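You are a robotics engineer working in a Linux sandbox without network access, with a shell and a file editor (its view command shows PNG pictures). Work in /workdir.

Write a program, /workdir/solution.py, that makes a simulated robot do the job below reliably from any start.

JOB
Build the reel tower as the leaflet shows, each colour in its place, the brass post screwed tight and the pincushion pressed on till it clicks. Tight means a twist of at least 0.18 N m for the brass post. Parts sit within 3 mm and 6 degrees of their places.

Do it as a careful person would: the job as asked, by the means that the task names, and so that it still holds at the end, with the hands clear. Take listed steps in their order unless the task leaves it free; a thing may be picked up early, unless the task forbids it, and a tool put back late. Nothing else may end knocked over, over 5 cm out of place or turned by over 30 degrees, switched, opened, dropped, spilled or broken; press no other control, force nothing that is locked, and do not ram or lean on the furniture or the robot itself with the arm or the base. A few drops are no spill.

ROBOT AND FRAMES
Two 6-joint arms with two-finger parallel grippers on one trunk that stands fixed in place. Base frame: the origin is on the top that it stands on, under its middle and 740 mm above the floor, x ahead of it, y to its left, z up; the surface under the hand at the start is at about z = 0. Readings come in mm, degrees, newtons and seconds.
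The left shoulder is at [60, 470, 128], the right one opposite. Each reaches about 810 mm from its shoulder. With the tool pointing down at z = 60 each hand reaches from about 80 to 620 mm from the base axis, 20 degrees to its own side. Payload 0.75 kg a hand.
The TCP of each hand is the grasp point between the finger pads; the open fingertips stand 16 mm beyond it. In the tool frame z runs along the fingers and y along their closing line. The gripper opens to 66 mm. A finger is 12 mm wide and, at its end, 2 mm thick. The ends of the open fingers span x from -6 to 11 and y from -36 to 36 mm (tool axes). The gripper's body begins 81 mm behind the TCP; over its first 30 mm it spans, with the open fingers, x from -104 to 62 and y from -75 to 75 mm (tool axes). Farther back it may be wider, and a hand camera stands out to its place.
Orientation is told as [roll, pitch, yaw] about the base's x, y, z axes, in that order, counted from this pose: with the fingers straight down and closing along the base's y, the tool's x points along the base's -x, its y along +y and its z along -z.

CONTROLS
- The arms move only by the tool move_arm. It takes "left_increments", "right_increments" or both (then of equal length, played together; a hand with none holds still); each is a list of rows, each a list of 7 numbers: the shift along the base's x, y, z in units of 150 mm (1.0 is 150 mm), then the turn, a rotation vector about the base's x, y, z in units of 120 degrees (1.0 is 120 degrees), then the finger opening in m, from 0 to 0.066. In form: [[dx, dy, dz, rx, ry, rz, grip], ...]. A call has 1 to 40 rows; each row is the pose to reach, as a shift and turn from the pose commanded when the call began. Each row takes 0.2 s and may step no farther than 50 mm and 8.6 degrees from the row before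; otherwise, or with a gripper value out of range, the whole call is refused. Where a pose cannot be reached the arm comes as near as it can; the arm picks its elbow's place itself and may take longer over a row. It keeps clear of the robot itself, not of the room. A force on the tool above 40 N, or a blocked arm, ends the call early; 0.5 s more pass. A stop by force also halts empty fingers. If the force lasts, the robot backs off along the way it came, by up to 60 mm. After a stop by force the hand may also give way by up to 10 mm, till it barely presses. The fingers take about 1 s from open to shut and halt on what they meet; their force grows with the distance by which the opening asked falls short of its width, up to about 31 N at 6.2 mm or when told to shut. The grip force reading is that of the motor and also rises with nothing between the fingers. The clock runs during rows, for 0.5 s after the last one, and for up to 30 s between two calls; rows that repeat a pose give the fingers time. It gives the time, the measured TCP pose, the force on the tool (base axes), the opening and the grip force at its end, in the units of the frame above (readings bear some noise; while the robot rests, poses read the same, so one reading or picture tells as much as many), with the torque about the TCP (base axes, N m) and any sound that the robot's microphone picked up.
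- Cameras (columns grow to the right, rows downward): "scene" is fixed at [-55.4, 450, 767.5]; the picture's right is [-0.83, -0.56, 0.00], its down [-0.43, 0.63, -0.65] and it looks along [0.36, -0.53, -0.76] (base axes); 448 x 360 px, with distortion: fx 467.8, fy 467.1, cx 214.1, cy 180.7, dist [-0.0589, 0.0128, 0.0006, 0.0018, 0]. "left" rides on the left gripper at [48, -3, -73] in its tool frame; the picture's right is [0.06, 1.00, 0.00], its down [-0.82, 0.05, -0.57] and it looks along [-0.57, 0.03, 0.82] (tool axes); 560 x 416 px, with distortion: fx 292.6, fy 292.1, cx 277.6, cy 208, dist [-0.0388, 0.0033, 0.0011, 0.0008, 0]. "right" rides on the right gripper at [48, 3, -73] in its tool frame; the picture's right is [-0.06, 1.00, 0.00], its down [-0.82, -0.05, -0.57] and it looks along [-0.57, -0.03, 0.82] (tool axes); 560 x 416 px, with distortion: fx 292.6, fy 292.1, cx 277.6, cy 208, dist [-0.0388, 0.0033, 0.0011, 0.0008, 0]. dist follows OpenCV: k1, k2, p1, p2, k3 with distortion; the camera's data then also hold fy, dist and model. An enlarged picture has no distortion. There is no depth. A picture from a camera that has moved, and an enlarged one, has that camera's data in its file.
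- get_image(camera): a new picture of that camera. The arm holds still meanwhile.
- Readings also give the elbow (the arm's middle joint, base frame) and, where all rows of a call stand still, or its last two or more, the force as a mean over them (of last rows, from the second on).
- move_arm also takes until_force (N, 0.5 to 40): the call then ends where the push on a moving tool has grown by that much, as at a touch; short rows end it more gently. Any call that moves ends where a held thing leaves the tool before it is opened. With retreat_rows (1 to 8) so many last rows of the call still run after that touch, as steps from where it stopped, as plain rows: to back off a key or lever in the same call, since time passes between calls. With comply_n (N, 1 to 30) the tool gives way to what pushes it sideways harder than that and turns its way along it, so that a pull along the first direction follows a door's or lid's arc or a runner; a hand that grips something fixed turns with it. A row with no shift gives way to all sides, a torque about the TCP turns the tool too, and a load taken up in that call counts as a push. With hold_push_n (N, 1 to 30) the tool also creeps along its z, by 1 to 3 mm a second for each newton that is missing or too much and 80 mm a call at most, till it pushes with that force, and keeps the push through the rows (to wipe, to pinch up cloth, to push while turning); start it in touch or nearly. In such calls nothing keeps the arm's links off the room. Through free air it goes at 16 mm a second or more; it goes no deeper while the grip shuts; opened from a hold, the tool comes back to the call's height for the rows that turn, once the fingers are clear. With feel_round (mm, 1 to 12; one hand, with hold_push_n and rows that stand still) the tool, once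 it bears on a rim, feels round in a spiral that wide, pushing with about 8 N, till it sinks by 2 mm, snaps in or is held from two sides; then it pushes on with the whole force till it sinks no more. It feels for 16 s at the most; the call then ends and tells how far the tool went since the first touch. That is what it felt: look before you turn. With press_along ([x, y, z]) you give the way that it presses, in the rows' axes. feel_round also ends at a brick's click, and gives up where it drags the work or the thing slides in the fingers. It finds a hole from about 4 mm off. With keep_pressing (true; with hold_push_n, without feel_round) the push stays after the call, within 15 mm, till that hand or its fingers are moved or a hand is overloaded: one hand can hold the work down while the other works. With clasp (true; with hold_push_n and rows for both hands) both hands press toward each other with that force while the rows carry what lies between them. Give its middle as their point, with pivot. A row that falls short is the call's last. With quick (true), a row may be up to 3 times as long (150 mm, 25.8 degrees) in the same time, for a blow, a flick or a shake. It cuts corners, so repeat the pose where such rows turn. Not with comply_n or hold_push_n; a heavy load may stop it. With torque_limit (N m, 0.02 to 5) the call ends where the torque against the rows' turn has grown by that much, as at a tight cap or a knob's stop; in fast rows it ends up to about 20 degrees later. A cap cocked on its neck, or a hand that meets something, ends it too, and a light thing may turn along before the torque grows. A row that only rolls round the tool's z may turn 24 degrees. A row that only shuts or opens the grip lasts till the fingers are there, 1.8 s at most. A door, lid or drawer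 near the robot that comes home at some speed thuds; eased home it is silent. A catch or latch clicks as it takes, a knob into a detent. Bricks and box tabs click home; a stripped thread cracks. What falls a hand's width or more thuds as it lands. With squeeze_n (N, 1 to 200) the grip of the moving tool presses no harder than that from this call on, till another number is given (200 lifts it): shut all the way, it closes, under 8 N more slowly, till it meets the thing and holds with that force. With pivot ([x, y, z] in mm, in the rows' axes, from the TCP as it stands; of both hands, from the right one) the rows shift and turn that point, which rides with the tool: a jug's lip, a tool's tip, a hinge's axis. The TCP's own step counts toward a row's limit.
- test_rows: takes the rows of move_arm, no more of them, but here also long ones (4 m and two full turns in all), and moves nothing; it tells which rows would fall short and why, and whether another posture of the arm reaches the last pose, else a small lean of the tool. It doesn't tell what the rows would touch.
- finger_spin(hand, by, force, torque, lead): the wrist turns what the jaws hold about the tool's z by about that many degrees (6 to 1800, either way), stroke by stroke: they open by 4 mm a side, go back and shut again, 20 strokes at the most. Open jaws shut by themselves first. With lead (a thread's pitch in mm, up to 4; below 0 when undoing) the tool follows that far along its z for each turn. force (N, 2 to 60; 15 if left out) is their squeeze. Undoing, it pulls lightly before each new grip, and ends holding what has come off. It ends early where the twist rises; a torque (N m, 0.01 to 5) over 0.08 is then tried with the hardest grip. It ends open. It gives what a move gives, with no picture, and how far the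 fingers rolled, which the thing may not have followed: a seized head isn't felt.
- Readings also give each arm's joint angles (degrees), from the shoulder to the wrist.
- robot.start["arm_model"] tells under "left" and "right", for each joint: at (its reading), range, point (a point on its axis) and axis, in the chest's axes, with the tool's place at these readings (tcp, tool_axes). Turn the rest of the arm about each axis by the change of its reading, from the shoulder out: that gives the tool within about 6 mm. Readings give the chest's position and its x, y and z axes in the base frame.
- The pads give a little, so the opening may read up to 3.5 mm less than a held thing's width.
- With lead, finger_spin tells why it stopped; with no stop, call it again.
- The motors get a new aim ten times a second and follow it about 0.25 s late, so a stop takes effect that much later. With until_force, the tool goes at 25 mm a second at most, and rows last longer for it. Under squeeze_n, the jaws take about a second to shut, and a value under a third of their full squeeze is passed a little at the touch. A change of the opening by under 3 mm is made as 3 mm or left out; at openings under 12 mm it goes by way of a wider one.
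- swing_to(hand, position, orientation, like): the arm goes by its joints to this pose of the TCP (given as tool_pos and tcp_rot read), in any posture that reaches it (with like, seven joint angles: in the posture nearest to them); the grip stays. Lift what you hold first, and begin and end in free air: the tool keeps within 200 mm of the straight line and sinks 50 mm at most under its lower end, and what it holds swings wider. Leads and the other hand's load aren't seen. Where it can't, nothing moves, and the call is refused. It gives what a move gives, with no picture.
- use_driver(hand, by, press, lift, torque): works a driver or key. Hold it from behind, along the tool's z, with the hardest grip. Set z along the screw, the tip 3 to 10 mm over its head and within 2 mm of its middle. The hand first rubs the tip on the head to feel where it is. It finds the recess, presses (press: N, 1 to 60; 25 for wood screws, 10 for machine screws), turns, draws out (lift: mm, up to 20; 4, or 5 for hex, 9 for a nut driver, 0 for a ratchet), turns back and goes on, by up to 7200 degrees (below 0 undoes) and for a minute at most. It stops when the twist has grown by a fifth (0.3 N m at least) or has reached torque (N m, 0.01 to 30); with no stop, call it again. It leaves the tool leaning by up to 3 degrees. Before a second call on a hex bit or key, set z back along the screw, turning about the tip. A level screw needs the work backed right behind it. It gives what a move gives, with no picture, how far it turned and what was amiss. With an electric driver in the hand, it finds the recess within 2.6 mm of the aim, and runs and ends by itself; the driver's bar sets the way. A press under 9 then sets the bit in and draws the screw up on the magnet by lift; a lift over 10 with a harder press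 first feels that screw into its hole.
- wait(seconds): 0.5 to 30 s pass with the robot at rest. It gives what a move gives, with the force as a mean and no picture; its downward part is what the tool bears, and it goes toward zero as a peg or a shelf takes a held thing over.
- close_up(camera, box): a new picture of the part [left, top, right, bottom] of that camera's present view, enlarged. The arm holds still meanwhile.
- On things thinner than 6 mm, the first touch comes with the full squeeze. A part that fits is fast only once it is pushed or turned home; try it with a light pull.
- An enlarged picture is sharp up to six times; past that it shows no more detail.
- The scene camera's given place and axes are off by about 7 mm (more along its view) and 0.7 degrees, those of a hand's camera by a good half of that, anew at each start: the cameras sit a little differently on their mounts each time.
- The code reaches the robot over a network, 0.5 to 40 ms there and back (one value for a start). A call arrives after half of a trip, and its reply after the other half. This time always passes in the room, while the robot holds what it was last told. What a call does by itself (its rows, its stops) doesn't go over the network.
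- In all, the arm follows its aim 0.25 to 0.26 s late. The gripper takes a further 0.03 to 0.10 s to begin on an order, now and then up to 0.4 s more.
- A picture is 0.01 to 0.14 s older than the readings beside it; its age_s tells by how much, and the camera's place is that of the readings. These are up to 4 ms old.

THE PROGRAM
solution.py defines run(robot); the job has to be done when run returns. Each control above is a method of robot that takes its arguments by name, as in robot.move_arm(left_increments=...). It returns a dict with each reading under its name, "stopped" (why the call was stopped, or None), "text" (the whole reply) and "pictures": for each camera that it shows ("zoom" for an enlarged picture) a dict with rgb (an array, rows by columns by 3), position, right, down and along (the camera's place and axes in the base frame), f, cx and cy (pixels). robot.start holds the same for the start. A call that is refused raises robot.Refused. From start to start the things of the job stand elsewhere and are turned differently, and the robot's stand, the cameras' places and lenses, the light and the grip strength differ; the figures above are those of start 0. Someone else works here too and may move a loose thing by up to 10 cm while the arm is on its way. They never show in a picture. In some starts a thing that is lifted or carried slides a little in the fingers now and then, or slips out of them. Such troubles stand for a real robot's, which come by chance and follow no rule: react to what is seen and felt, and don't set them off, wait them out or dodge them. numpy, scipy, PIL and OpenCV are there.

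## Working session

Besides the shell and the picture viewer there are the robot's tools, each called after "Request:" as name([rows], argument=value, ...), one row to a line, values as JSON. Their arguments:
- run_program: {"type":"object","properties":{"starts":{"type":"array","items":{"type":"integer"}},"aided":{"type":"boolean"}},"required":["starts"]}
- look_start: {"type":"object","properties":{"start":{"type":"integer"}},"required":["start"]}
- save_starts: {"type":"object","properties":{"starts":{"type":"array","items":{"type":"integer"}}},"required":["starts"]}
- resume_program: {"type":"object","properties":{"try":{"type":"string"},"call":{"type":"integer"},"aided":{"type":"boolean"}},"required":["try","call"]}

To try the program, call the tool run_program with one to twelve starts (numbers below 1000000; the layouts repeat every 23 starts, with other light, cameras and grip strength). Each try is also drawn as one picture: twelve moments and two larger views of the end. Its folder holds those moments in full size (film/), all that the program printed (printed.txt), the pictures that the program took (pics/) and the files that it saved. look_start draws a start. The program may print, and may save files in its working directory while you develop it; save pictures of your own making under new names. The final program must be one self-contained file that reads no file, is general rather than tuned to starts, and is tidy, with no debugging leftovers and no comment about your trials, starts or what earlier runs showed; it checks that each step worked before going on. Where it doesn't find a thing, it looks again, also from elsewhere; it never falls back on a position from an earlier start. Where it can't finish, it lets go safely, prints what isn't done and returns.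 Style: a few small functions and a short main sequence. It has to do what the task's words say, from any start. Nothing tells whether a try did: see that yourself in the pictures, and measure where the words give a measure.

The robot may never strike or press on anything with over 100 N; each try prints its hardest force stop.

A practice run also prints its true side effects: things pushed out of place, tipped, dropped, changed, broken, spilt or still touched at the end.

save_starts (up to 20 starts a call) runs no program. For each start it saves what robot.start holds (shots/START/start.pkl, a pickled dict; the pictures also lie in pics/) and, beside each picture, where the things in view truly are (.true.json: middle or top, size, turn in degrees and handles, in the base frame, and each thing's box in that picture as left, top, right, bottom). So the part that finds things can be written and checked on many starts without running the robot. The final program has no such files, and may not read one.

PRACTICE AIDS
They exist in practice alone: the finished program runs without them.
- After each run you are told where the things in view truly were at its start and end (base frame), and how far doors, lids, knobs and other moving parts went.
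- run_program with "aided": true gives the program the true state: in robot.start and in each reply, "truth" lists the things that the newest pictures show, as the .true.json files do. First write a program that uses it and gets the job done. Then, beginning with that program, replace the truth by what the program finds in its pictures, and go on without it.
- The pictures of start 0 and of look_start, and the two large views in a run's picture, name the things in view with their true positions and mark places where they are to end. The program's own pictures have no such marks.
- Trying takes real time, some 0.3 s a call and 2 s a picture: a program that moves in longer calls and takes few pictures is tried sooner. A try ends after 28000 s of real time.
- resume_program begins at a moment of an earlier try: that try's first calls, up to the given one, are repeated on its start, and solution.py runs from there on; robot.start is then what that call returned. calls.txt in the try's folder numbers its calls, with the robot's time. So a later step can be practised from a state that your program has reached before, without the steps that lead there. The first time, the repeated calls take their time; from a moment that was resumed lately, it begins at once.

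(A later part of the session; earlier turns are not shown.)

View /workdir/pics/m2.png

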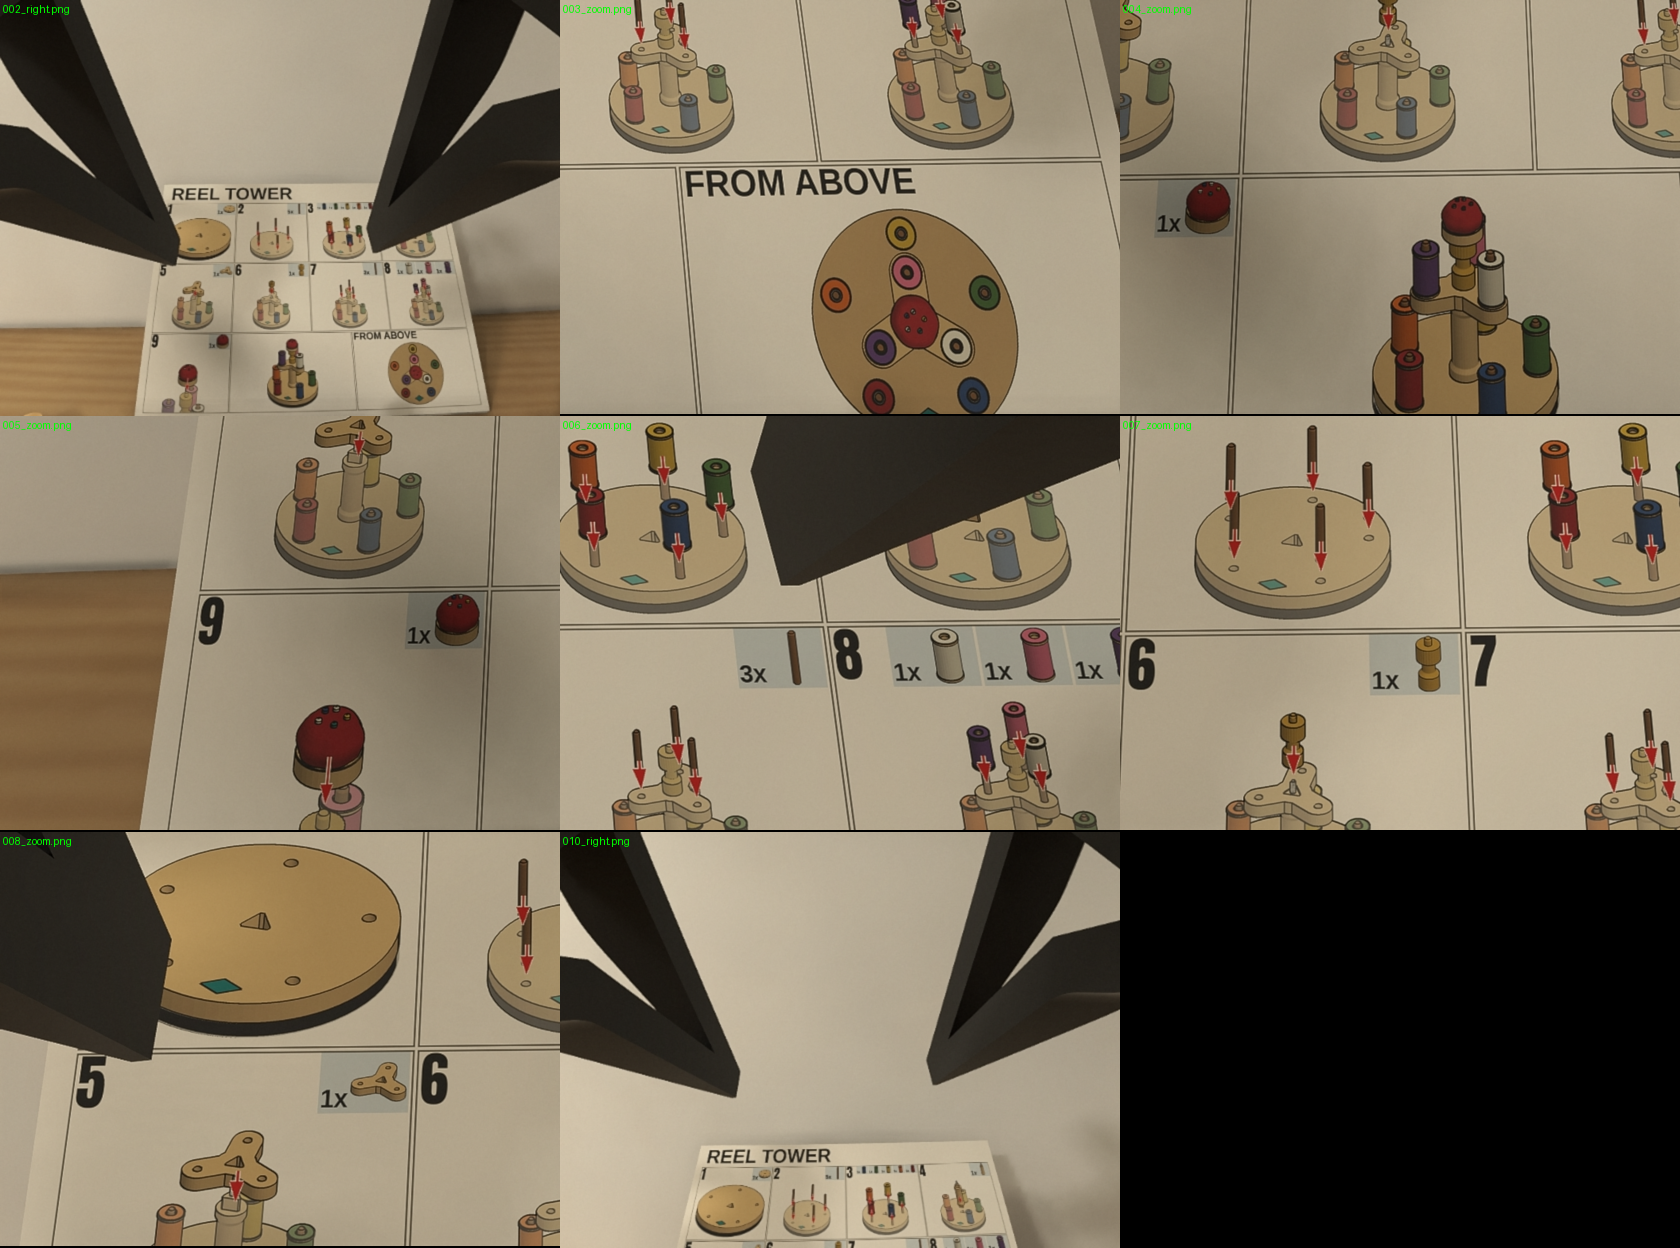

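View /workdir/pics/m1.png

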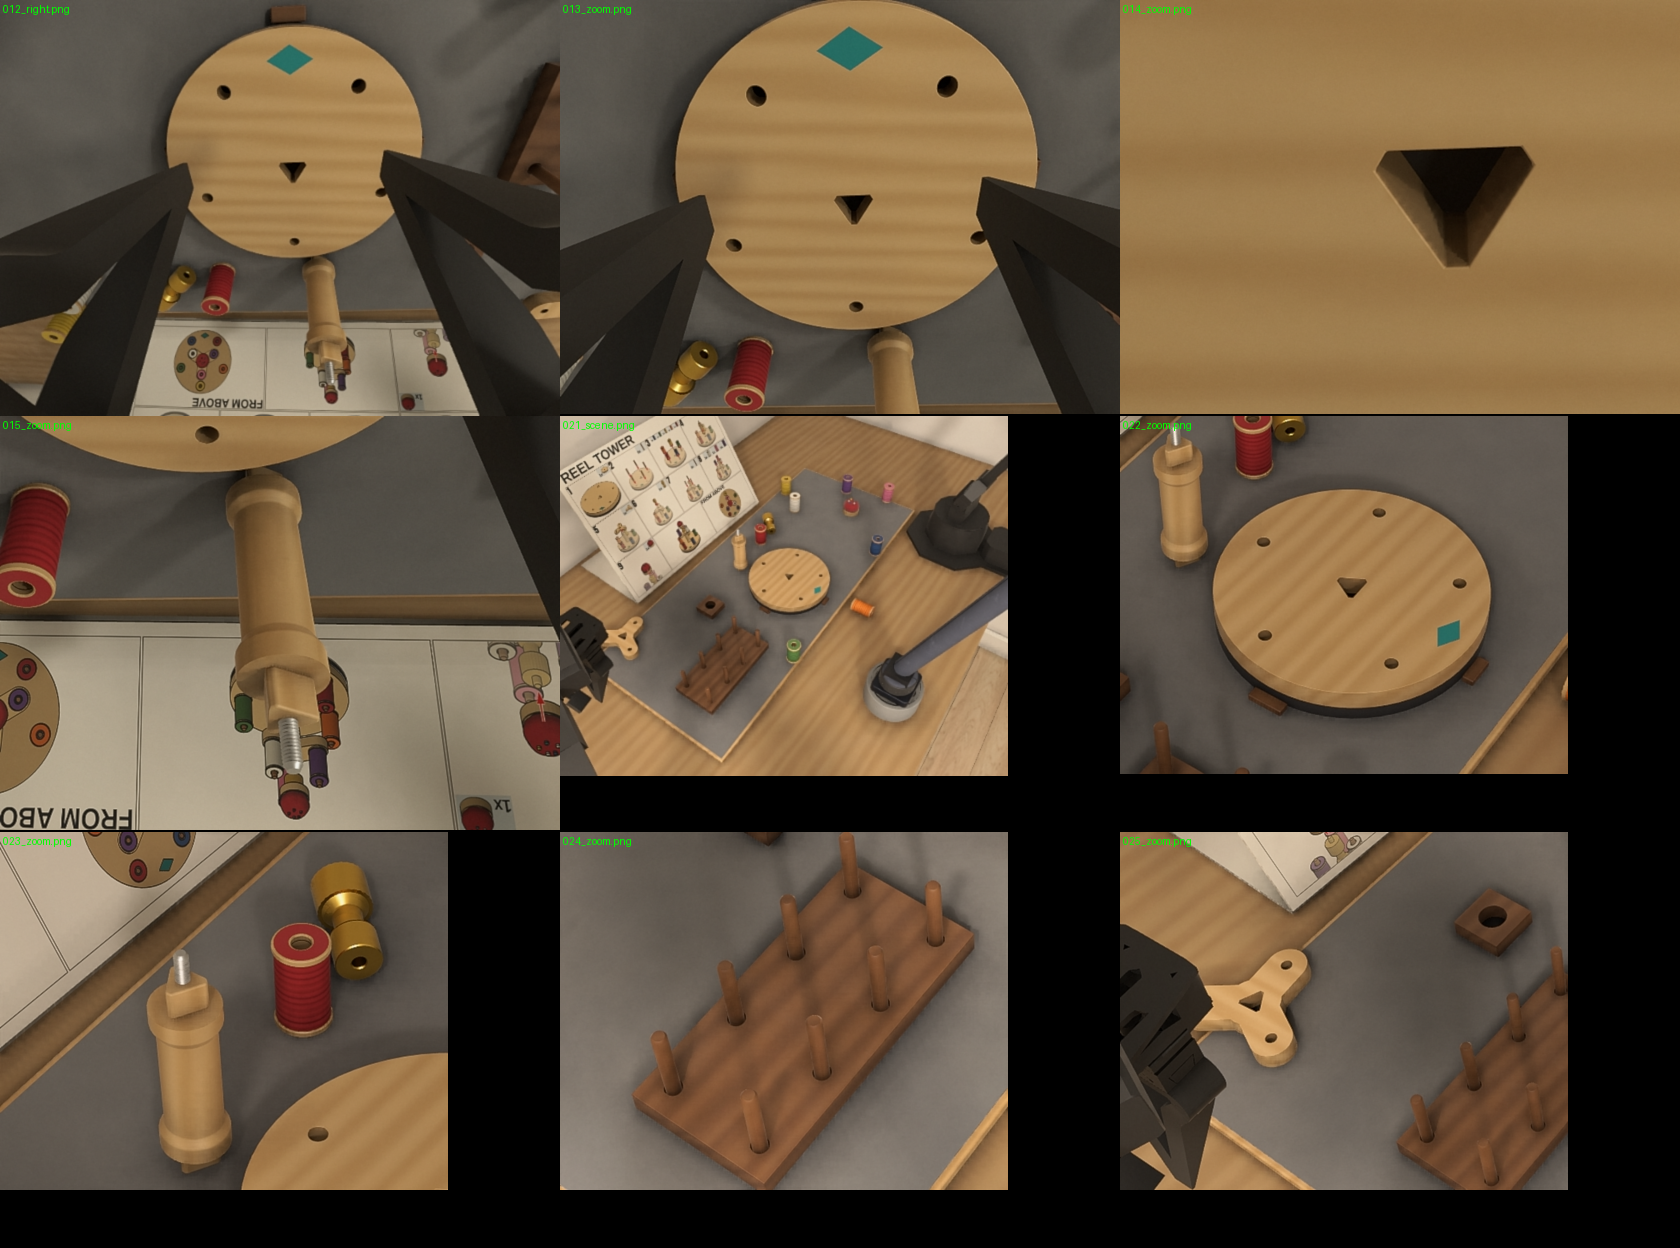

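```bash
cd /workdir; mkdir -p dev; cat > dev/rec.py <<'E'
import pickle, time as _time
class Rec:
    """development wrapper: logs every call"""
    def __init__(s,robot):
        s.r=robot; s.start=robot.start; s.Refused=robot.Refused; s.log=[]; s.n=0
        s.log.append(dict(n=0,name='start',args={},res=s._strip(robot.start)))
    def _strip(s,res):
        o={k:v for k,v in res.items() if k not in('pictures','text')}
        o['text']=res.get('text','')
        o['pictures']={c:{a:b for a,b in p.items() if a!='rgb'} for c,p in res.get('pictures',{}).items()}
        return o
    def __getattr__(s,name):
        f=getattr(s.r,name)
        def call(**kw):
            s.n+=1
            t=_time.time()
            res=f(**kw)
            s.log.append(dict(n=s.n,name=name,args=kw,res=s._strip(res),dt=_time.time()-t))
            return res
        return call
    def save(s):
        pickle.dump(s.log,open('log.pkl','wb'))
E
cat > dev/exp1.py <<'E'
import numpy as np
from scipy.spatial.transform import Rotation as Rot
def rpy(a): return Rot.from_euler('xyz',a,degrees=True)
class Arm:
    def __init__(s,robot,side):
        s.robot=robot;s.side=side;s.p=np.array(robot.start[side+'_tool_pos']);s.R=rpy(robot.start[side+'_tcp_rot']);s.g=0.066
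    def go(s,p,R=None,step=30,**kw):
        R=s.R if R is None else R
        d=np.array(p,float)-s.p; w=(R*s.R.inv()).as_rotvec(degrees=True)
        n=max(1,int(np.ceil(max(np.linalg.norm(d)/step,np.linalg.norm(w)/7))))
        rows=[[*(d*k/n/150),*(w*k/n/120),s.g] for k in range(1,n+1)]
        r=s.robot.move_arm(**{s.side+'_increments':rows},**kw)
        s.p=np.array(p,float);s.R=R
        print(s.side,np.round(s.p,1),np.round(np.array(r[s.side+'_tool_pos'])-s.p,1),r[s.side+'_tcp_rot'],r[s.side+'_contact_force'],r['stopped'],list(r['pictures']))
        return r
def run(robot):
    robot=Rec(robot)
    a=Arm(robot,'right');b=Arm(robot,'left')
    pic=lambda c:robot.get_image(camera=c)
    a.go([270,-120,230],rpy([0,0,0]));pic('right')
    c=np.array([285,-120,140.])
    r=a.go(c);print(r['text']);pic('right')
    robot.wait(seconds=2);pic('right')
    for ax in range(3):
        for k in [2,4,6,8,10,8,6,4,2,0,-2,-4,-6,-8,-10,-8,-6,-4,-2,0]:
            a.go(c+np.eye(3)[ax]*k);pic('right')
    for yaw in [-60,-30,30,60,90,120,150,170]:
        a.go([285,-120,200],rpy([0,0,yaw]));pic('right')
    for e in [[0,20,60],[20,0,60],[-20,0,60],[0,-15,60],[0,30,0],[0,0,0]]:
        a.go([285,-120,200],rpy(e));pic('right')
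    a.go([300,-400,250])
    for p,e in [([270,-20,250],[0,-20,-60]),([280,-60,180],[0,-25,-65]),([280,-110,150],[0,-35,-65]),([280,-110,110],[0,-45,-65]),([260,-130,110],[0,-45,-65]),([260,-130,200],[0,-45,-65])]:
        b.go(p,rpy(e));pic('left')
    robot.save()
E
cat dev/rec.py dev/exp1.py > solution.py
```

```text
(no output)
```

Request:
run_program(starts=[0])

```text
start 0: the program ran to its end; ended at 90 s after 167 calls; force stops 0; side effects: none; picture: runs/006_start0/film.png
truly, at the start (base frame, mm): reel peg middle [255.0, 200.0, 40.0], turned -90.0 degrees; silk reel middle [428.0, -194.0, 31.0], turned -130.0 degrees; reel peg middle [255.0, 152.0, 40.0], turned -90.0 degrees; silk reel middle [136.0, -147.0, 13.0], turned -88.0 degrees; reel peg middle [255.0, 104.0, 40.0], turned -90.0 degrees; silk reel middle [483.0, -383.0, 31.0], turned 60.0 degrees; reel peg middle [255.0, 56.0, 40.0], turned -90.0 degrees; silk reel middle [189.0, 34.0, 31.0], turned 8.0 degrees; reel peg middle [310.0, 200.0, 40.0], turned -90.0 degrees; silk reel middle [190.0, -312.0, 31.0], turned -91.0 degrees; reel peg middle [310.0, 152.0, 40.0], turned -90.0 degrees; silk reel middle [356.0, -478.0, 31.0], turned 115.0 degrees; reel peg middle [310.0, 104.0, 40.0], turned -90.0 degrees; silk reel middle [253.0, -505.0, 31.0], turned -154.0 degrees; reel peg middle [310.0, 56.0, 40.0], turned -90.0 degrees; silk reel middle [427.0, -338.0, 31.0], turned -175.0 degrees
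truly, at the end (base frame, mm): silk reel middle [428.0, -194.0, 31.0], turned -130.0 degrees; silk reel middle [136.0, -147.0, 13.0], turned -88.0 degrees; silk reel middle [483.0, -383.0, 31.0], turned 60.0 degrees; silk reel middle [189.0, 34.0, 31.0], turned 8.0 degrees; silk reel middle [190.0, -312.0, 31.0], turned -91.0 degrees; silk reel middle [356.0, -478.0, 31.0], turned 115.0 degrees; silk reel middle [253.0, -505.0, 31.0], turned -154.0 degrees; silk reel middle [427.0, -338.0, 31.0], turned -175.0 degrees; tower column middle [414.0, -98.0, 67.0], turned 0.0 degrees; upper tier middle [487.0, 179.0, 16.0], turned -174.0 degrees; brass post middle [443.0, -248.0, 22.0], turned 136.0 degrees; tower pincushion middle [307.0, -411.0, 25.0], turned -61.0 degrees; tower foot middle [300.0, -120.0, 21.0], turned -90.0 degrees; grey project board middle [340.0, -120.0, 12.0], turned -90.0 degrees; reel tower leaflet middle [626.0, -109.0, 133.0], turned -92.0 degrees
20.  134.] [-0.2 -2.5  8.7] [0.8, -0.4, 0.0] [1.0, 0.6, 2.9] None []
right [ 285. -120.  132.] [-0.2 -2.2  8. ] [0.8, -0.4, 0.0] [0.5, 0.9, 2.0] None []
right [ 285. -120.  130.] [-0.3 -2.6  8.1] [0.7, -0.4, 0.0] [0.4, 1.3, 2.8] None []
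right [ 285. -120.  132.] [-0.4 -2.7  5.7] [0.7, -0.3, 0.0] [-1.6, -1.4, 0.2] None []
right [ 285. -120.  134.] [-0.7 -3.5  3.7] [0.4, -0.2, 0.0] [-0.7, -3.4, -2.0] None []
right [ 285. -120.  136.] [-1.6 -4.4  1.9] [0.2, 0.0, 0.0] [-2.3, -5.0, -2.3] None []
right [ 285. -120.  138.] [-1.9 -4.6  1.2] [0.0, 0.1, 0.1] [-3.3, -3.2, -1.8] None []
right [ 285. -120.  140.] [-1.6 -5.   0.2] [-0.1, 0.2, 0.1] [-1.9, -3.5, -2.2] None []
right [ 285. -120.  200.] [-0.7 -2.4 -4.8] [-0.9, -1.6, -59.9] [-1.0, 0.1, -4.0] None []
right [ 285. -120.  200.] [-1.1 -1.  -4.4] [-1.3, -0.5, -30.0] [0.7, 3.0, -0.5] None []
right [ 285. -120.  200.] [-1.3  0.5 -2.1] [0.4, 0.7, 30.1] [4.2, 6.1, 0.8] None []
right [ 285. -120.  200.] [-1.9 -0.9 -2.1] [1.0, 0.9, 59.6] [-1.3, -2.1, -2.6] None []
right [ 285. -120.  200.] [-3.  -1.8  2.5] [1.8, 0.4, 89.6] [-3.1, -3.2, -2.1] None []
right [ 285. -120.  200.] [-2.8 -2.   3.6] [1.9, -0.5, 119.6] [-2.4, -5.1, -2.4] None []
right [ 285. -120.  200.] [-1.4 -3.1  3.4] [2.2, -0.8, 149.4] [-2.5, -3.0, -1.9] None []
right [ 285. -120.  200.] [-1.3 -3.3  3.8] [2.0, -1.0, 169.3] [-3.7, -6.2, -2.9] None []
right [ 285. -120.  200.] [-2.  -1.7  4.2] [0.8, 20.2, 60.4] [-5.5, -6.5, -3.2] None []
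right [ 285. -120.  200.] [ 1.3 -0.3 -2.4] [20.9, 1.5, 59.8] [5.5, 6.9, 1.7] None []
right [ 285. -120.  200.] [-1.1  1.6  1.3] [-18.4, 0.3, 60.5] [2.6, 5.2, 2.6] None []
right [ 285. -120.  200.] [ 0.7 -0.3  0. ] [0.8, -13.9, 59.9] [3.5, 5.8, 2.3] None []
right [ 285. -120.  200.] [-1.3 -2.6  3.5] [0.2, 29.7, -0.4] [-6.1, -6.2, -1.6] None []
right [ 285. -120.  200.] [ 0.2  1.1 -1.8] [-0.3, 0.9, 0.2] [6.2, 6.6, 3.0] None []
right [ 300. -400.  250.] [ 1.9 -0.4  5.9] [0.8, 0.1, -0.2] [4.8, 1.3, 1.7] None []
left [270. -20. 250.] [-0.7  2.  -2.9] [-0.5, -19.4, -59.9] [-3.3, 7.1, -3.4] None []
left [280. -60. 180.] [0.7 2.6 1.2] [-0.4, -24.9, -64.5] [0.9, -1.3, 2.4] None []
left [ 280. -110.  150.] [-1.2  2.2  0.3] [-0.6, -34.7, -65.2] [0.7, -1.0, 3.2] None []
left [ 280. -110.  110.] [  0.9   1.7 -18.2] [-0.2, -43.0, -64.8] [2.6, -8.0, -1.9] None []
left [ 260. -130.  110.] [-3.2  3.3 -6. ] [-0.2, -44.4, -65.3] [-2.0, 7.4, -0.6] None []
left [ 260. -130.  200.] [ -1.6  -0.1 -24.8] [0.0, -42.9, -65.5] [1.3, -0.2, -2.9] None []
```

```bash
cd /workdir; ls runs/006*; cat runs/006*/printed.txt
```

```text
calls.txt
film
film.png
log.pkl
pics
printed.txt
solution.py
right [ 270. -120.  230.] [ 1.9  0.1 -0.8] [-0.4, 0.2, 0.1] [4.0, 6.0, 2.7] None []
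right [ 285. -120.  140.] [-1.5 -1.4  9.2] [0.7, -0.5, 0.1] [0.3, 1.4, 3.7] None []
clock: 2.7
left_tool_pos: [323.2, 265.9, 272.9]
left_tcp_rot: [0.5, 0.6, 0.0]
left_contact_force: [1.1, -1.5, 1.3]
left_wrist_torque: [0.02, 0.15, 0.04]
left_grip_width: 66.0
left_finger_force: 0.1
left_joint angles: [37.8, -3.9, 0.0, 86.1, -0.1, 98.7, 37.8]
left_elbow: [91.0, 446.1, 431.0]
right_tool_pos: [283.5, -121.4, 149.2]
right_tcp_rot: [0.7, -0.5, 0.1]
right_contact_force: [0.3, 1.4, 3.7]
right_wrist_torque: [-0.13, 0.0, 0.02]
right_grip_width: 66.0
right_finger_force: 0.1
right_joint angles: [57.3, 11.4, 0.0, 90.4, 0.0, 77.4, 57.2]
right_elbow: [123.2, -371.0, 409.9]
right joints allow a turn about the tool's z of: [110.0, -230.0]
chest position: [-0.0, 0.2, 128.0]
chest axes: [[1.0, 0.0, 0.0], [0.0, 1.0, 0.0], [0.0, 0.0, 1.0]]
right [ 287. -120.  140.] [-2.8 -2.3  6.7] [0.4, -0.3, 0.1] [-0.5, -2.1, 0.8] None []
right [ 289. -120.  140.] [-3.3 -3.   5.2] [0.3, -0.2, 0.1] [-2.8, -4.2, -0.3] None []
right [ 291. -120.  140.] [-3.5 -4.   4.1] [0.2, -0.1, 0.1] [-4.0, -5.8, -1.8] None []
right [ 293. -120.  140.] [-3.4 -3.8  3.4] [0.2, -0.1, 0.1] [-3.7, -5.1, -1.5] None []
right [ 295. -120.  140.] [-3.9 -3.4  3.9] [0.2, -0.1, 0.1] [-4.5, -5.0, -2.3] None []
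right [ 293. -120.  140.] [-1.9 -3.3  3.9] [0.3, -0.2, 0.1] [-1.7, -2.5, 0.2] None []
right [ 291. -120.  140.] [ 0.1 -3.2  3.9] [0.3, -0.2, 0.1] [0.2, 0.6, 0.5] None []
right [ 289. -120.  140.] [ 1.4 -3.   4. ] [0.3, -0.1, 0.0] [1.8, 1.6, 1.2] None []
right [ 287. -120.  140.] [ 1.  -2.9  1.9] [0.0, 0.0, 0.1] [2.6, 4.5, 1.4] None []
right [ 285. -120.  140.] [ 1.3 -2.5  1.3] [-0.1, 0.1, 0.0] [3.4, 4.9, 1.2] None []
right [ 283. -120.  140.] [ 0.5 -2.2  0.1] [-0.3, 0.2, 0.0] [3.7, 5.9, 1.1] None []
right [ 281. -120.  140.] [ 1.  -2.1 -0.8] [-0.3, 0.3, 0.0] [3.7, 5.9, 0.3] None []
right [ 279. -120.  140.] [ 0.4 -2.1 -1.9] [-0.5, 0.4, 0.1] [4.6, 6.6, 1.1] None []
right [ 277. -120.  140.] [ 1.3 -2.4 -2.1] [-0.5, 0.4, 0.0] [4.5, 7.0, 0.1] None []
right [ 275. -120.  140.] [ 1.  -2.6 -2.2] [-0.5, 0.3, 0.0] [3.9, 5.5, 0.9] None []
right [ 277. -120.  140.] [-1.1 -2.7 -2.1] [-0.5, 0.3, 0.0] [2.0, 3.1, -0.3] None []
right [ 279. -120.  140.] [-3.  -2.7 -2. ] [-0.5, 0.3, 0.1] [1.1, 2.0, -1.9] None []
right [ 281. -120.  140.] [-3.4 -3.7 -1.4] [-0.4, 0.3, 0.1] [-1.8, -1.9, -3.3] None []
right [ 283. -120.  140.] [-3.7 -3.   0.1] [-0.2, 0.2, 0.1] [-2.6, -2.5, -3.0] None []
right [ 285. -120.  140.] [-3.8 -3.8  0.3] [-0.1, 0.1, 0.1] [-3.1, -3.2, -2.3] None []
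right [ 285. -118.  140.] [-2.9 -4.6  2.3] [0.2, -0.1, 0.1] [-3.3, -5.0, -1.5] None []
right [ 285. -116.  140.] [-1.9 -4.5  3.6] [0.3, -0.1, 0.1] [-3.3, -5.0, -0.7] None []
right [ 285. -114.  140.] [-1.8 -5.4  3.3] [0.3, -0.1, 0.0] [-3.0, -5.2, -1.4] None []
right [ 285. -112.  140.] [-2.  -4.9  3.9] [0.3, -0.1, 0.0] [-4.3, -5.5, -1.9] None []
right [ 285. -110.  140.] [-1.3 -4.8  3.7] [0.3, -0.1, 0.0] [-3.3, -5.9, -1.4] None []
right [ 285. -112.  140.] [-1.3 -2.7  3.8] [0.3, -0.2, 0.0] [-1.5, -2.2, -0.3] None []
right [ 285. -114.  140.] [-1.3 -0.7  3.7] [0.3, -0.1, 0.0] [1.1, 1.5, 0.7] None []
right [ 285. -116.  140.] [-1.3 -0.3  2.1] [0.1, 0.0, 0.1] [2.3, 4.0, 1.1] None []
right [ 285. -118.  140.] [-2.1 -0.4 -0.5] [-0.3, 0.2, 0.1] [4.1, 5.8, 1.5] None []
right [ 285. -120.  140.] [-1.  -0.3 -1.9] [-0.5, 0.4, 0.1] [4.0, 7.1, 0.9] None []
right [ 285. -122.  140.] [-1.8 -0.3 -1.7] [-0.5, 0.4, 0.1] [4.3, 5.9, 0.6] None []
right [ 285. -124.  140.] [-2.1  0.  -1.9] [-0.5, 0.4, 0.1] [3.1, 6.9, 0.3] None []
right [ 285. -126.  140.] [-1.9 -0.5 -2.1] [-0.5, 0.4, 0.1] [3.9, 6.9, 0.9] None []
right [ 285. -128.  140.] [-2.  -0.2 -1.8] [-0.5, 0.4, 0.1] [4.1, 5.9, 1.3] None []
right [ 285. -130.  140.] [-1.9 -0.6 -1.2] [-0.4, 0.3, 0.1] [3.6, 6.5, 0.3] None []
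right [ 285. -128.  140.] [-1.7 -2.9 -1.3] [-0.4, 0.3, 0.1] [2.1, 2.2, -0.3] None []
right [ 285. -126.  140.] [-1.6 -4.8 -1.1] [-0.3, 0.3, 0.1] [-1.4, -0.8, -2.8] None []
right [ 285. -124.  140.] [-1.3 -5.6  0.3] [-0.1, 0.1, 0.0] [-1.6, -3.0, -1.8] None []
right [ 285. -122.  140.] [-1.6 -5.2  2.9] [0.2, 0.0, 0.1] [-2.5, -4.7, -3.1] None []
right [ 285. -120.  140.] [-1.  -5.7  3.9] [0.3, -0.1, 0.0] [-3.8, -5.1, -1.7] None []
right [ 285. -120.  142.] [-1.  -5.4  3.5] [0.3, -0.1, 0.0] [-2.7, -6.1, -2.3] None []
right [ 285. -120.  144.] [-0.6 -5.1  3.5] [0.3, -0.1, 0.0] [-3.4, -4.7, -2.4] None []
right [ 285. -120.  146.] [-0.5 -4.6  2.8] [0.3, -0.1, 0.0] [-3.9, -5.1, -2.6] None []
right [ 285. -120.  148.] [-0.8 -5.1  1.6] [0.1, 0.0, 0.0] [-2.6, -4.8, -2.7] None []
right [ 285. -120.  150.] [-0.8 -4.6  1.4] [0.1, 0.0, 0.0] [-3.1, -3.9, -3.4] None []
right [ 285. -120.  148.] [-0.7 -4.4  3.5] [0.1, 0.0, 0.0] [-2.3, -3.5, -1.5] None []
right [ 285. -120.  146.] [-0.8 -3.6  5.6] [0.3, -0.1, 0.0] [0.2, -0.1, 0.4] None []
right [ 285. -120.  144.] [ 0.  -2.6  7.4] [0.6, -0.3, 0.0] [1.2, 0.3, 1.4] None []
right [ 285. -120.  142.] [ 0.2 -2.4  8.1] [0.7, -0.4, 0.0] [0.2, 0.9, 2.1] None []
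right [ 285. -120.  140.] [-0.1 -2.5  7.5] [0.7, -0.4, 0.0] [1.0, 0.9, 2.1] None []
right [ 285. -120.  138.] [ 0. -2.  8.] [0.8, -0.4, 0.0] [0.8, 1.2, 2.0] None []
right [ 285. -120.  136.] [ 0.  -2.2  8.3] [0.8, -0.4, 0.0] [0.8, -0.2, 3.3] None []
right [ 285. -120.  134.] [-0.2 -2.5  8.7] [0.8, -0.4, 0.0] [1.0, 0.6, 2.9] None []
right [ 285. -120.  132.] [-0.2 -2.2  8. ] [0.8, -0.4, 0.0] [0.5, 0.9, 2.0] None []
right [ 285. -120.  130.] [-0.3 -2.6  8.1] [0.7, -0.4, 0.0] [0.4, 1.3, 2.8] None []
right [ 285. -120.  132.] [-0.4 -2.7  5.7] [0.7, -0.3, 0.0] [-1.6, -1.4, 0.2] None []
right [ 285. -120.  134.] [-0.7 -3.5  3.7] [0.4, -0.2, 0.0] [-0.7, -3.4, -2.0] None []
right [ 285. -120.  136.] [-1.6 -4.4  1.9] [0.2, 0.0, 0.0] [-2.3, -5.0, -2.3] None []
right [ 285. -120.  138.] [-1.9 -4.6  1.2] [0.0, 0.1, 0.1] [-3.3, -3.2, -1.8] None []
right [ 285. -120.  140.] [-1.6 -5.   0.2] [-0.1, 0.2, 0.1] [-1.9, -3.5, -2.2] None []
right [ 285. -120.  200.] [-0.7 -2.4 -4.8] [-0.9, -1.6, -59.9] [-1.0, 0.1, -4.0] None []
right [ 285. -120.  200.] [-1.1 -1.  -4.4] [-1.3, -0.5, -30.0] [0.7, 3.0, -0.5] None []
right [ 285. -120.  200.] [-1.3  0.5 -2.1] [0.4, 0.7, 30.1] [4.2, 6.1, 0.8] None []
right [ 285. -120.  200.] [-1.9 -0.9 -2.1] [1.0, 0.9, 59.6] [-1.3, -2.1, -2.6] None []
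right [ 285. -120.  200.] [-3.  -1.8  2.5] [1.8, 0.4, 89.6] [-3.1, -3.2, -2.1] None []
right [ 285. -120.  200.] [-2.8 -2.   3.6] [1.9, -0.5, 119.6] [-2.4, -5.1, -2.4] None []
right [ 285. -120.  200.] [-1.4 -3.1  3.4] [2.2, -0.8, 149.4] [-2.5, -3.0, -1.9] None []
right [ 285. -120.  200.] [-1.3 -3.3  3.8] [2.0, -1.0, 169.3] [-3.7, -6.2, -2.9] None []
right [ 285. -120.  200.] [-2.  -1.7  4.2] [0.8, 20.2, 60.4] [-5.5, -6.5, -3.2] None []
right [ 285. -120.  200.] [ 1.3 -0.3 -2.4] [20.9, 1.5, 59.8] [5.5, 6.9, 1.7] None []
right [ 285. -120.  200.] [-1.1  1.6  1.3] [-18.4, 0.3, 60.5] [2.6, 5.2, 2.6] None []
right [ 285. -120.  200.] [ 0.7 -0.3  0. ] [0.8, -13.9, 59.9] [3.5, 5.8, 2.3] None []
right [ 285. -120.  200.] [-1.3 -2.6  3.5] [0.2, 29.7, -0.4] [-6.1, -6.2, -1.6] None []
right [ 285. -120.  200.] [ 0.2  1.1 -1.8] [-0.3, 0.9, 0.2] [6.2, 6.6, 3.0] None []
right [ 300. -400.  250.] [ 1.9 -0.4  5.9] [0.8, 0.1, -0.2] [4.8, 1.3, 1.7] None []
left [270. -20. 250.] [-0.7  2.  -2.9] [-0.5, -19.4, -59.9] [-3.3, 7.1, -3.4] None []
left [280. -60. 180.] [0.7 2.6 1.2] [-0.4, -24.9, -64.5] [0.9, -1.3, 2.4] None []
left [ 280. -110.  150.] [-1.2  2.2  0.3] [-0.6, -34.7, -65.2] [0.7, -1.0, 3.2] None []
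left [ 280. -110.  110.] [  0.9   1.7 -18.2] [-0.2, -43.0, -64.8] [2.6, -8.0, -1.9] None []
left [ 260. -130.  110.] [-3.2  3.3 -6. ] [-0.2, -44.4, -65.3] [-2.0, 7.4, -0.6] None []
left [ 260. -130.  200.] [ -1.6  -0.1 -24.8] [0.0, -42.9, -65.5] [1.3, -0.2, -2.9] None []
```

```bash
cd /workdir; cat > dev/kin.py <<'E'
import numpy as np
from scipy.spatial.transform import Rotation as Rot
R0=np.diag([-1.,1,-1])
def rot(axis,deg): return Rot.from_rotvec(np.radians(deg)*np.array(axis,float)).as_matrix()
def tool_R(rpy): return Rot.from_euler('xyz',rpy,degrees=True).as_matrix()@R0
X,Y,Z=np.eye(3)
L1,L2,L3=np.hypot(60,300),300.,200.
OFF=np.degrees(np.arctan2(60,300))
def fk(q,side,frames=False):
    s=1 if side=='right' else -1
    p=np.array([60,-470*s,128.])
    R=rot(Z,s*q[0]); ax=[s*Z]; pt=[p]
    ax.append(R@Y); pt.append(p)
    R=R@rot(Y,q[1]); p=p+R@[60,0,300]
    ax.append(R@Y); pt.append(p)
    R=R@rot(Y,q[2]-90); p=p+R@[L2,0,0]
    ax.append(s*R@X); pt.append(p)
    R=R@rot(X,s*q[3]); ax.append(R@Y); pt.append(p)
    R=R@rot(Y,q[4]); ax.append(s*R@X); pt.append(p)
    R=R@rot(X,s*q[5]); p=p+R@[L3,0,0]
    T=np.column_stack([R[:,2]*-1,R[:,1],R[:,0]])*[1,1,1]
    if frames: return p,T,np.array(ax),np.array(pt)
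    return p,T
def jac(q,side):
    p,T,ax,pt=fk(q,side,True)
    return np.vstack([np.cross(ax,p-pt).T*np.pi/180,ax.T])
def refine(q,p,R,side):
    q=np.array(q,float)
    for _ in range(20):
        a,T=fk(q,side)
        e=np.r_[p-a,Rot.from_matrix(R@T.T).as_rotvec(degrees=True)]
        q+=np.linalg.lstsq(jac(q,side),e,rcond=1e-4)[0]
    return q
def joints(res,side): return np.array(res[side+'_joint angles'])[[0,1,3,4,5,6]]
E
cat > dev/a1.py <<'E'
import pickle,sys,glob
sys.path.insert(0,'dev')
from kin import *
np.set_printoptions(precision=2,suppress=True,linewidth=200)
log=pickle.load(open(glob.glob('runs/006*/log.pkl')[0],'rb'))
cmd={s:[np.array(log[0]['res'][s+'_tool_pos']),tool_R(log[0]['res'][s+'_tcp_rot'])] for s in('left','right')}
print('dt',{n:np.mean([l['dt'] for l in log if l['name']==n]) for n in('move_arm','get_image')})
for l in log:
    if l['name']!='move_arm': continue
    side=[k for k in l['args']][0].split('_')[0]
    row=np.array(l['args'][side+'_increments'][-1])
    cmd[side][0]=cmd[side][0]+row[:3]*150; cmd[side][1]=Rot.from_rotvec(row[3:6]*120,degrees=True).as_matrix()@cmd[side][1]
    r=l['res'];q=joints(r,side)
    p,T=fk(q,side)
    qm=refine(q,np.array(r[side+'_tool_pos']),tool_R(r[side+'_tcp_rot']),side)
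    qc=refine(q,*cmd[side],side)
    print(l['n'],side[0],qc,'read-cmd',qm-qc,'fk err',p-r[side+'_tool_pos'])
E
python3 dev/a1.py | cut -c1-150
```

```text
dt {'move_arm': np.float64(0.9123399401285562), 'get_image': np.float64(0.8936002369386604)}
1 r [59.04  9.48 77.47  0.   93.05 59.04] read-cmd [-0.2   0.53 -0.57 -0.04  0.49 -0.31] fk err [-0.2   0.84 -0.14]
3 r [57.26 12.57 90.49 -0.   76.95 57.26] read-cmd [ 0.09 -1.31  0.05 -0.04  0.4  -0.  ] fk err [ 0.47  0.26 -0.31]
7 r [57.03 12.77 90.2  -0.   77.03 57.03] read-cmd [ 0.17 -1.24  0.45 -0.04  0.29  0.08] fk err [ 0.1   0.35 -0.28]
9 r [56.8  12.97 89.91 -0.   77.12 56.8 ] read-cmd [ 0.16 -1.25  0.76 -0.    0.13  0.06] fk err [ 0.46 -0.08 -0.23]
11 r [56.58 13.18 89.62 -0.   77.21 56.58] read-cmd [ 0.09 -1.3   1.04  0.03  0.03 -0.02] fk err [ 0.5  -0.22 -0.57]
13 r [56.35 13.38 89.32  0.   77.3  56.35] read-cmd [ 0.09 -1.23  1.09  0.03 -0.08 -0.02] fk err [ 0.42  0.01 -0.51]
15 r [56.12 13.59 89.02  0.   77.39 56.12] read-cmd [ 0.17 -1.24  1.01  0.03  0.01  0.06] fk err [-0.23  0.19 -0.71]
17 r [56.35 13.38 89.32  0.   77.3  56.35] read-cmd [-0.03 -1.11  0.82  0.   -0.07 -0.13] fk err [ 0.03  0.47 -0.2 ]
19 r [56.58 13.18 89.62 -0.   77.21 56.58] read-cmd [-0.25 -0.88  0.5   0.    0.03 -0.35] fk err [ 0.03  0.37 -0.2 ]
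21 r [56.8  12.97 89.91 -0.   77.12 56.8 ] read-cmd [-0.43 -0.69  0.2   0.08  0.19 -0.45] fk err [ 0.12  0.57 -0.3 ]
23 r [57.03 12.77 90.2  -0.   77.03 57.03] read-cmd [-0.33 -0.43  0.24  0.    0.19 -0.43] fk err [-0.13  0.42 -0.25]
25 r [57.26 12.57 90.49 -0.   76.95 57.26] read-cmd [-0.35 -0.22  0.06  0.03  0.3  -0.36] fk err [ 0.1   0.42 -0.16]
27 r [57.5  12.37 90.77 -0.   76.86 57.5 ] read-cmd [-0.23 -0.06  0.07  0.01  0.35 -0.23] fk err [ 0.32  0.13 -0.48]
29 r [57.73 12.17 91.05  0.   76.78 57.73] read-cmd [-0.32  0.07  0.05  0.09  0.29 -0.34] fk err [-0.32  0.69 -0.6 ]
31 r [57.97 11.97 91.33 -0.   76.7  57.97] read-cmd [-0.24  0.21  0.08  0.07  0.35 -0.35] fk err [ 0.48  0.55 -0.3 ]
33 r [58.2  11.78 91.61 -0.   76.62 58.2 ] read-cmd [-0.37  0.26  0.05  0.07  0.33 -0.38] fk err [ 0.38  0.3  -0.18]
35 r [58.44 11.58 91.88  0.   76.54 58.44] read-cmd [-0.31  0.16  0.2  -0.01  0.22 -0.3 ] fk err [ 0.02  0.3  -0.67]
37 r [58.2  11.78 91.61 -0.   76.62 58.2 ] read-cmd [-0.06 -0.06  0.5  -0.01  0.14 -0.06] fk err [ 0.12  0.39 -0.06]
39 r [57.97 11.97 91.33 -0.   76.7  57.97] read-cmd [ 0.16 -0.25  0.75 -0.01  0.08  0.06] fk err [ 0.02  0.39 -0.16]
41 r [57.73 12.17 91.05  0.   76.78 57.73] read-cmd [ 0.11 -0.53  1.02  0.04  0.   -0.  ] fk err [ 0.23  0.25 -0.76]
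43 r [57.5  12.37 90.77  0.   76.86 57.5 ] read-cmd [ 0.18 -0.66  0.92  0.06  0.02  0.07] fk err [ 0.75  0.38 -0.23]
45 r [57.26 12.57 90.49 -0.   76.95 57.26] read-cmd [ 0.14 -0.9   1.21  0.03 -0.18  0.04] fk err [ 0.06  0.41 -0.43]
47 r [57.41 12.88 90.04 -0.   77.08 57.41] read-cmd [-0.02 -1.25  1.33  0.02 -0.3  -0.12] fk err [-0.01  0.5  -0.39]
49 r [57.56 13.19 89.59 -0.   77.22 57.56] read-cmd [-0.15 -1.25  1.07  0.08 -0.13 -0.27] fk err [ 0.14  0.2  -0.07]
51 r [57.71 13.51 89.14 -0.   77.35 57.71] read-cmd [-0.22 -1.37  1.31  0.08 -0.25 -0.24] fk err [ 0.22  0.73 -0.41]
53 r [57.85 13.83 88.68  0.   77.49 57.85] read-cmd [-0.16 -1.34  1.15  0.08 -0.12 -0.18] fk err [ 0.16  0.54 -0.12]
55 r [57.99 14.14 88.22 -0.   77.63 57.99] read-cmd [-0.23 -1.24  1.07  0.08 -0.13 -0.25] fk err [ 0.5   0.08 -0.79]
57 r [57.85 13.83 88.68  0.   77.49 57.85] read-cmd [-0.04 -0.95  0.62 -0.01 -0.03 -0.04] fk err [-0.12  0.37 -0.89]
59 r [57.71 13.51 89.14 -0.   77.35 57.71] read-cmd [ 0.06 -0.59  0.13  0.08  0.16  0.05] fk err [ 0.12  0.76 -0.28]
61 r [57.56 13.19 89.59 -0.   77.22 57.56] read-cmd [ 0.1  -0.32  0.05  0.05  0.19 -0.01] fk err [ 0.    0.8  -0.22]
63 r [57.41 12.88 90.04 -0.   77.08 57.41] read-cmd [ 0.21 -0.02  0.12  0.01  0.25  0.11] fk err [ 0.12  0.45 -0.68]
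65 r [57.26 12.57 90.49 -0.   76.95 57.26] read-cmd [ 0.06  0.35 -0.12  0.07  0.41 -0.05] fk err [ 0.1  -0.01 -0.8 ]
67 r [57.12 12.25 90.93  0.   76.82 57.12] read-cmd [ 0.16  0.26 -0.03  0.07  0.41  0.04] fk err [ 0.57  0.15 -0.64]
69 r [56.96 11.94 91.37  0.   76.69 56.96] read-cmd [ 0.21  0.28 -0.03  0.07  0.38  0.1 ] fk err [ 0.62  0.13 -0.3 ]
71 r [56.81 11.63 91.81  0.   76.56 56.81] read-cmd [0.15 0.24 0.08 0.06 0.32 0.04] fk err [ 0.49  0.12 -0.48]
73 r [56.66 11.33 92.24 -0.   76.43 56.66] read-cmd [ 0.19  0.26 -0.01  0.06  0.39  0.07] fk err [ 0.51  0.38 -0.66]
75 r [56.5  11.02 92.67 -0.   76.31 56.5 ] read-cmd [0.16 0.09 0.11 0.03 0.3  0.05] fk err [0.51 0.34 0.28]
77 r [56.66 11.33 92.24 -0.   76.43 56.66] read-cmd [-0.04 -0.24  0.59  0.03  0.15 -0.15] fk err [ 0.24  0.53 -0.13]
79 r [56.81 11.63 91.81  0.   76.56 56.81] read-cmd [-0.22 -0.58  1.04  0.09 -0.04 -0.34] fk err [ 0.14  0.43 -0.33]
81 r [56.96 11.94 91.37 -0.   76.69 56.96] read-cmd [-0.29 -0.92  1.24  0.03 -0.18 -0.3 ] fk err [ 0.62  0.42 -0.21]
83 r [57.12 12.25 90.93  0.   76.82 57.12] read-cmd [-0.26 -1.2   1.12  0.11 -0.09 -0.39] fk err [ 0.64  0.18 -0.26]
85 r [57.26 12.57 90.49 -0.   76.95 57.26] read-cmd [-0.35 -1.35  1.15  0.08 -0.1  -0.37] fk err [0.47 0.66 0.07]
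87 r [57.26 12.48 90.22  0.   77.3  57.26] read-cmd [-0.33 -1.29  1.13  0.08 -0.15 -0.35] fk err [ 0.21 -0.03 -0.51]
89 r [57.26 12.4  89.94 -0.   77.66 57.26] read-cmd [-0.35 -1.2   1.01  0.08 -0.11 -0.37] fk err [0.31 0.43 0.05]
91 r [57.26 12.32 89.67  0.   78.02 57.26] read-cmd [-0.33 -1.08  0.98  0.08 -0.2  -0.34] fk err [ 0.33  0.11 -0.23]
93 r [57.26 12.24 89.39  0.   78.37 57.26] read-cmd [-0.32 -1.    1.09  0.06 -0.18 -0.33] fk err [-0.22  0.63 -0.73]
95 r [57.26 12.16 89.1  -0.   78.73 57.26] read-cmd [-0.28 -0.91  1.01  0.06 -0.18 -0.29] fk err [ 0.01  0.48 -0.47]
97 r [57.26 12.24 89.39  0.   78.37 57.26] read-cmd [-0.28 -0.95  0.66  0.06  0.21 -0.29] fk err [-0.09  0.28 -0.57]
99 r [57.26 12.32 89.67 -0.   78.02 57.26] read-cmd [-0.22 -1.06  0.41  0.08  0.35 -0.23] fk err [ 0.39  0.07 -0.67]
101 r [57.26 12.4  89.94 -0.   77.66 57.26] read-cmd [-0.23 -1.13  0.16  0.08  0.31 -0.25] fk err [ 0.35  0.24 -0.46]
103 r [57.26 12.48 90.22  0.   77.3  57.26] read-cmd [-0.22 -1.2   0.12  0.05  0.28 -0.24] fk err [ 0.17  0.07 -0.7 ]
105 r [57.26 12.57 90.49  0.   76.95 57.26] read-cmd [-0.2  -1.23  0.28  0.05  0.15 -0.21] fk err [0.49 0.19 0.37]
107 r [57.26 12.65 90.76  0.   76.59 57.26] read-cmd [-0.2  -1.23  0.17  0.1   0.17 -0.22] fk err [ 0.68  0.14 -0.59]
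109 r [57.26 12.74 91.02 -0.   76.24 57.26] read-cmd [-0.21 -1.28  0.19  0.1   0.2  -0.24] fk err [ 0.5   0.06 -0.43]
111 r [57.26 12.84 91.28  0.   75.88 57.26] read-cmd [-0.21 -1.37  0.24  0.1   0.24 -0.24] fk err [ 0.09  0.75 -0.35]
113 r [57.26 12.93 91.54 -0.   75.53 57.26] read-cmd [-0.19 -1.3   0.27  0.1   0.13 -0.22] fk err [ 0.11  0.48 -0.62]
115 r [57.26 13.02 91.8   0.   75.18 57.26] read-cmd [-0.18 -1.33  0.3   0.05  0.23 -0.2 ] fk err [ 0.01  0.57 -0.25]
117 r [57.26 12.93 91.54  0.   75.53 57.26] read-cmd [-0.22 -1.2   0.59  0.13 -0.14 -0.25] fk err [-0.15  0.27 -0.36]
119 r [57.26 12.84 91.28 -0.   75.88 57.26] read-cmd [-0.21 -1.07  0.79  0.05 -0.17 -0.22] fk err [-0.16  0.59  0.14]
121 r [57.26 12.74 91.02 -0.   76.24 57.26] read-cmd [-0.2  -1.04  1.1   0.11 -0.23 -0.22] fk err [ 0.17  0.61 -0.07]
123 r [57.26 12.65 90.76  0.   76.59 57.26] read-cmd [-0.16 -0.92  1.07  0.09 -0.1  -0.28] fk err [ 0.22  0.43 -0.35]
125 r [57.26 12.57 90.49 -0.   76.95 57.26] read-cmd [-0.24 -0.82  1.13  0.12 -0.11 -0.37] fk err [-0.07  0.84  0.18]
127 r [ 57.26  11.03  81.07  -0.    87.9  117.26] read-cmd [ 0.39  0.63  0.06 -1.    0.85  0.33] fk err [ 0.24  0.36 -0.88]
129 r [57.26 11.03 81.07 -0.   87.9  87.26] read-cmd [ 0.32  0.64 -0.04 -0.55  0.68  0.35] fk err [-0.02  0.52 -0.08]
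131 r [57.26 11.03 81.07 -0.   87.9  27.26] read-cmd [-0.14  0.27  0.03  0.67  0.14 -0.26] fk err [ 0.27  0.2  -0.22]
133 r [57.26 11.03 81.07 -0.   87.9  -2.74] read-cmd [-0.31  0.32 -0.03  0.96  0.66  0.07] fk err [-0.35  0.31 -0.18]
135 r [ 57.26  11.03  81.07  -0.    87.9  -32.74] read-cmd [-0.41  0.27 -0.83  1.3   1.87 -0.03] fk err [ 0.9   0.07 -0.04]
137 r [ 57.26  11.03  81.07  -0.    87.9  -62.74] read-cmd [-0.46  0.36 -1.16  1.31  2.27 -0.08] fk err [ 0.6   0.12 -0.28]
139 r [ 57.26  11.03  81.07  -0.    87.9  -92.74] read-cmd [-0.41  0.87 -1.83  0.7   3.19  0.18] fk err [ 0.41 -0.12 -0.34]
141 r [  57.26   11.03   81.07    0.     87.9  -112.74] read-cmd [-0.18  0.84 -1.87  0.17  3.26  0.5 ] fk err [0.52 0.54 0.08]
143 r [ 57.65  25.86  61.05  -0.87 113.07  -2.55] read-cmd [-0.18 -0.37 -0.16  0.64  0.76 -0.29] fk err [ 0.03  0.59 -0.44]
145 r [ 48.01  12.9   80.74  19.55  90.64 -12.51] read-cmd [-0.41  1.21 -1.05  0.56  1.48  0.28] fk err [ 0.11  0.11 -0.65]
147 r [ 66.66  11.63  82.54 -19.87  88.35   7.68] read-cmd [-0.5   0.13 -0.78  1.59  0.38 -1.29] fk err [ 0.46 -0.27 -0.49]
149 r [56.88  1.2  95.21  0.87 68.61 -3.33] read-cmd [-0.51  0.73 -1.08  0.88  1.51 -0.69] fk err [-0.16  0.44 -0.29]
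151 r [ 47.12  24.19  66.55  22.83 109.21  50.89] read-cmd [-0.13 -1.02  0.84 -0.   -0.29  0.3 ] fk err [ 0.14  0.15 -0.99]
153 r [57.26 11.03 81.07  0.   87.9  57.26] read-cmd [-0.22  0.74 -0.68  0.59  0.68 -0.44] fk err [ 0.39  0.12 -0.3 ]
155 r [ 16.26 -20.59 106.75  -0.    93.83  16.26] read-cmd [-0.84  0.32 -1.4   0.8   0.95 -0.57] fk err [0.16 0.42 0.01]
156 l [67.8  22.56 56.7  -2.69 80.92  7.76] read-cmd [-0.25 -0.2   0.75  0.63 -0.02 -0.21] fk err [-0.04 -0.71 -0.4 ]
158 l [67.88 26.96 64.36 -1.36 63.71  3.21] read-cmd [-0.27 -0.44  0.46  0.34  0.06  0.06] fk err [-0.05 -0.55 -1.01]
160 l [70.19 31.63 65.67 -4.01 47.88  6.94] read-cmd [-0.25 -0.44  0.58  1.18  0.07 -1.15] fk err [ 0.47 -0.27 -0.22]
162 l [70.47 29.43 81.75 -9.45 24.24 12.51] read-cmd [-0.25  1.67 -0.14  1.04  0.4  -0.89] fk err [ 0.34 -0.17 -0.44]
164 l [ 73.45  31.85  77.56 -13.45  26.53  18.07] read-cmd [ 0.06 -0.22  1.31  0.71 -0.6  -0.7 ] fk err [ 0.16 -0.89 -0.08]
166 l [73.45 27.84 66.71 -9.09 41.12 12.87] read-cmd [-0.04  1.51  1.27  0.77 -0.79 -0.7 ] fk err [ 0.17 -0.49 -0.34]
```

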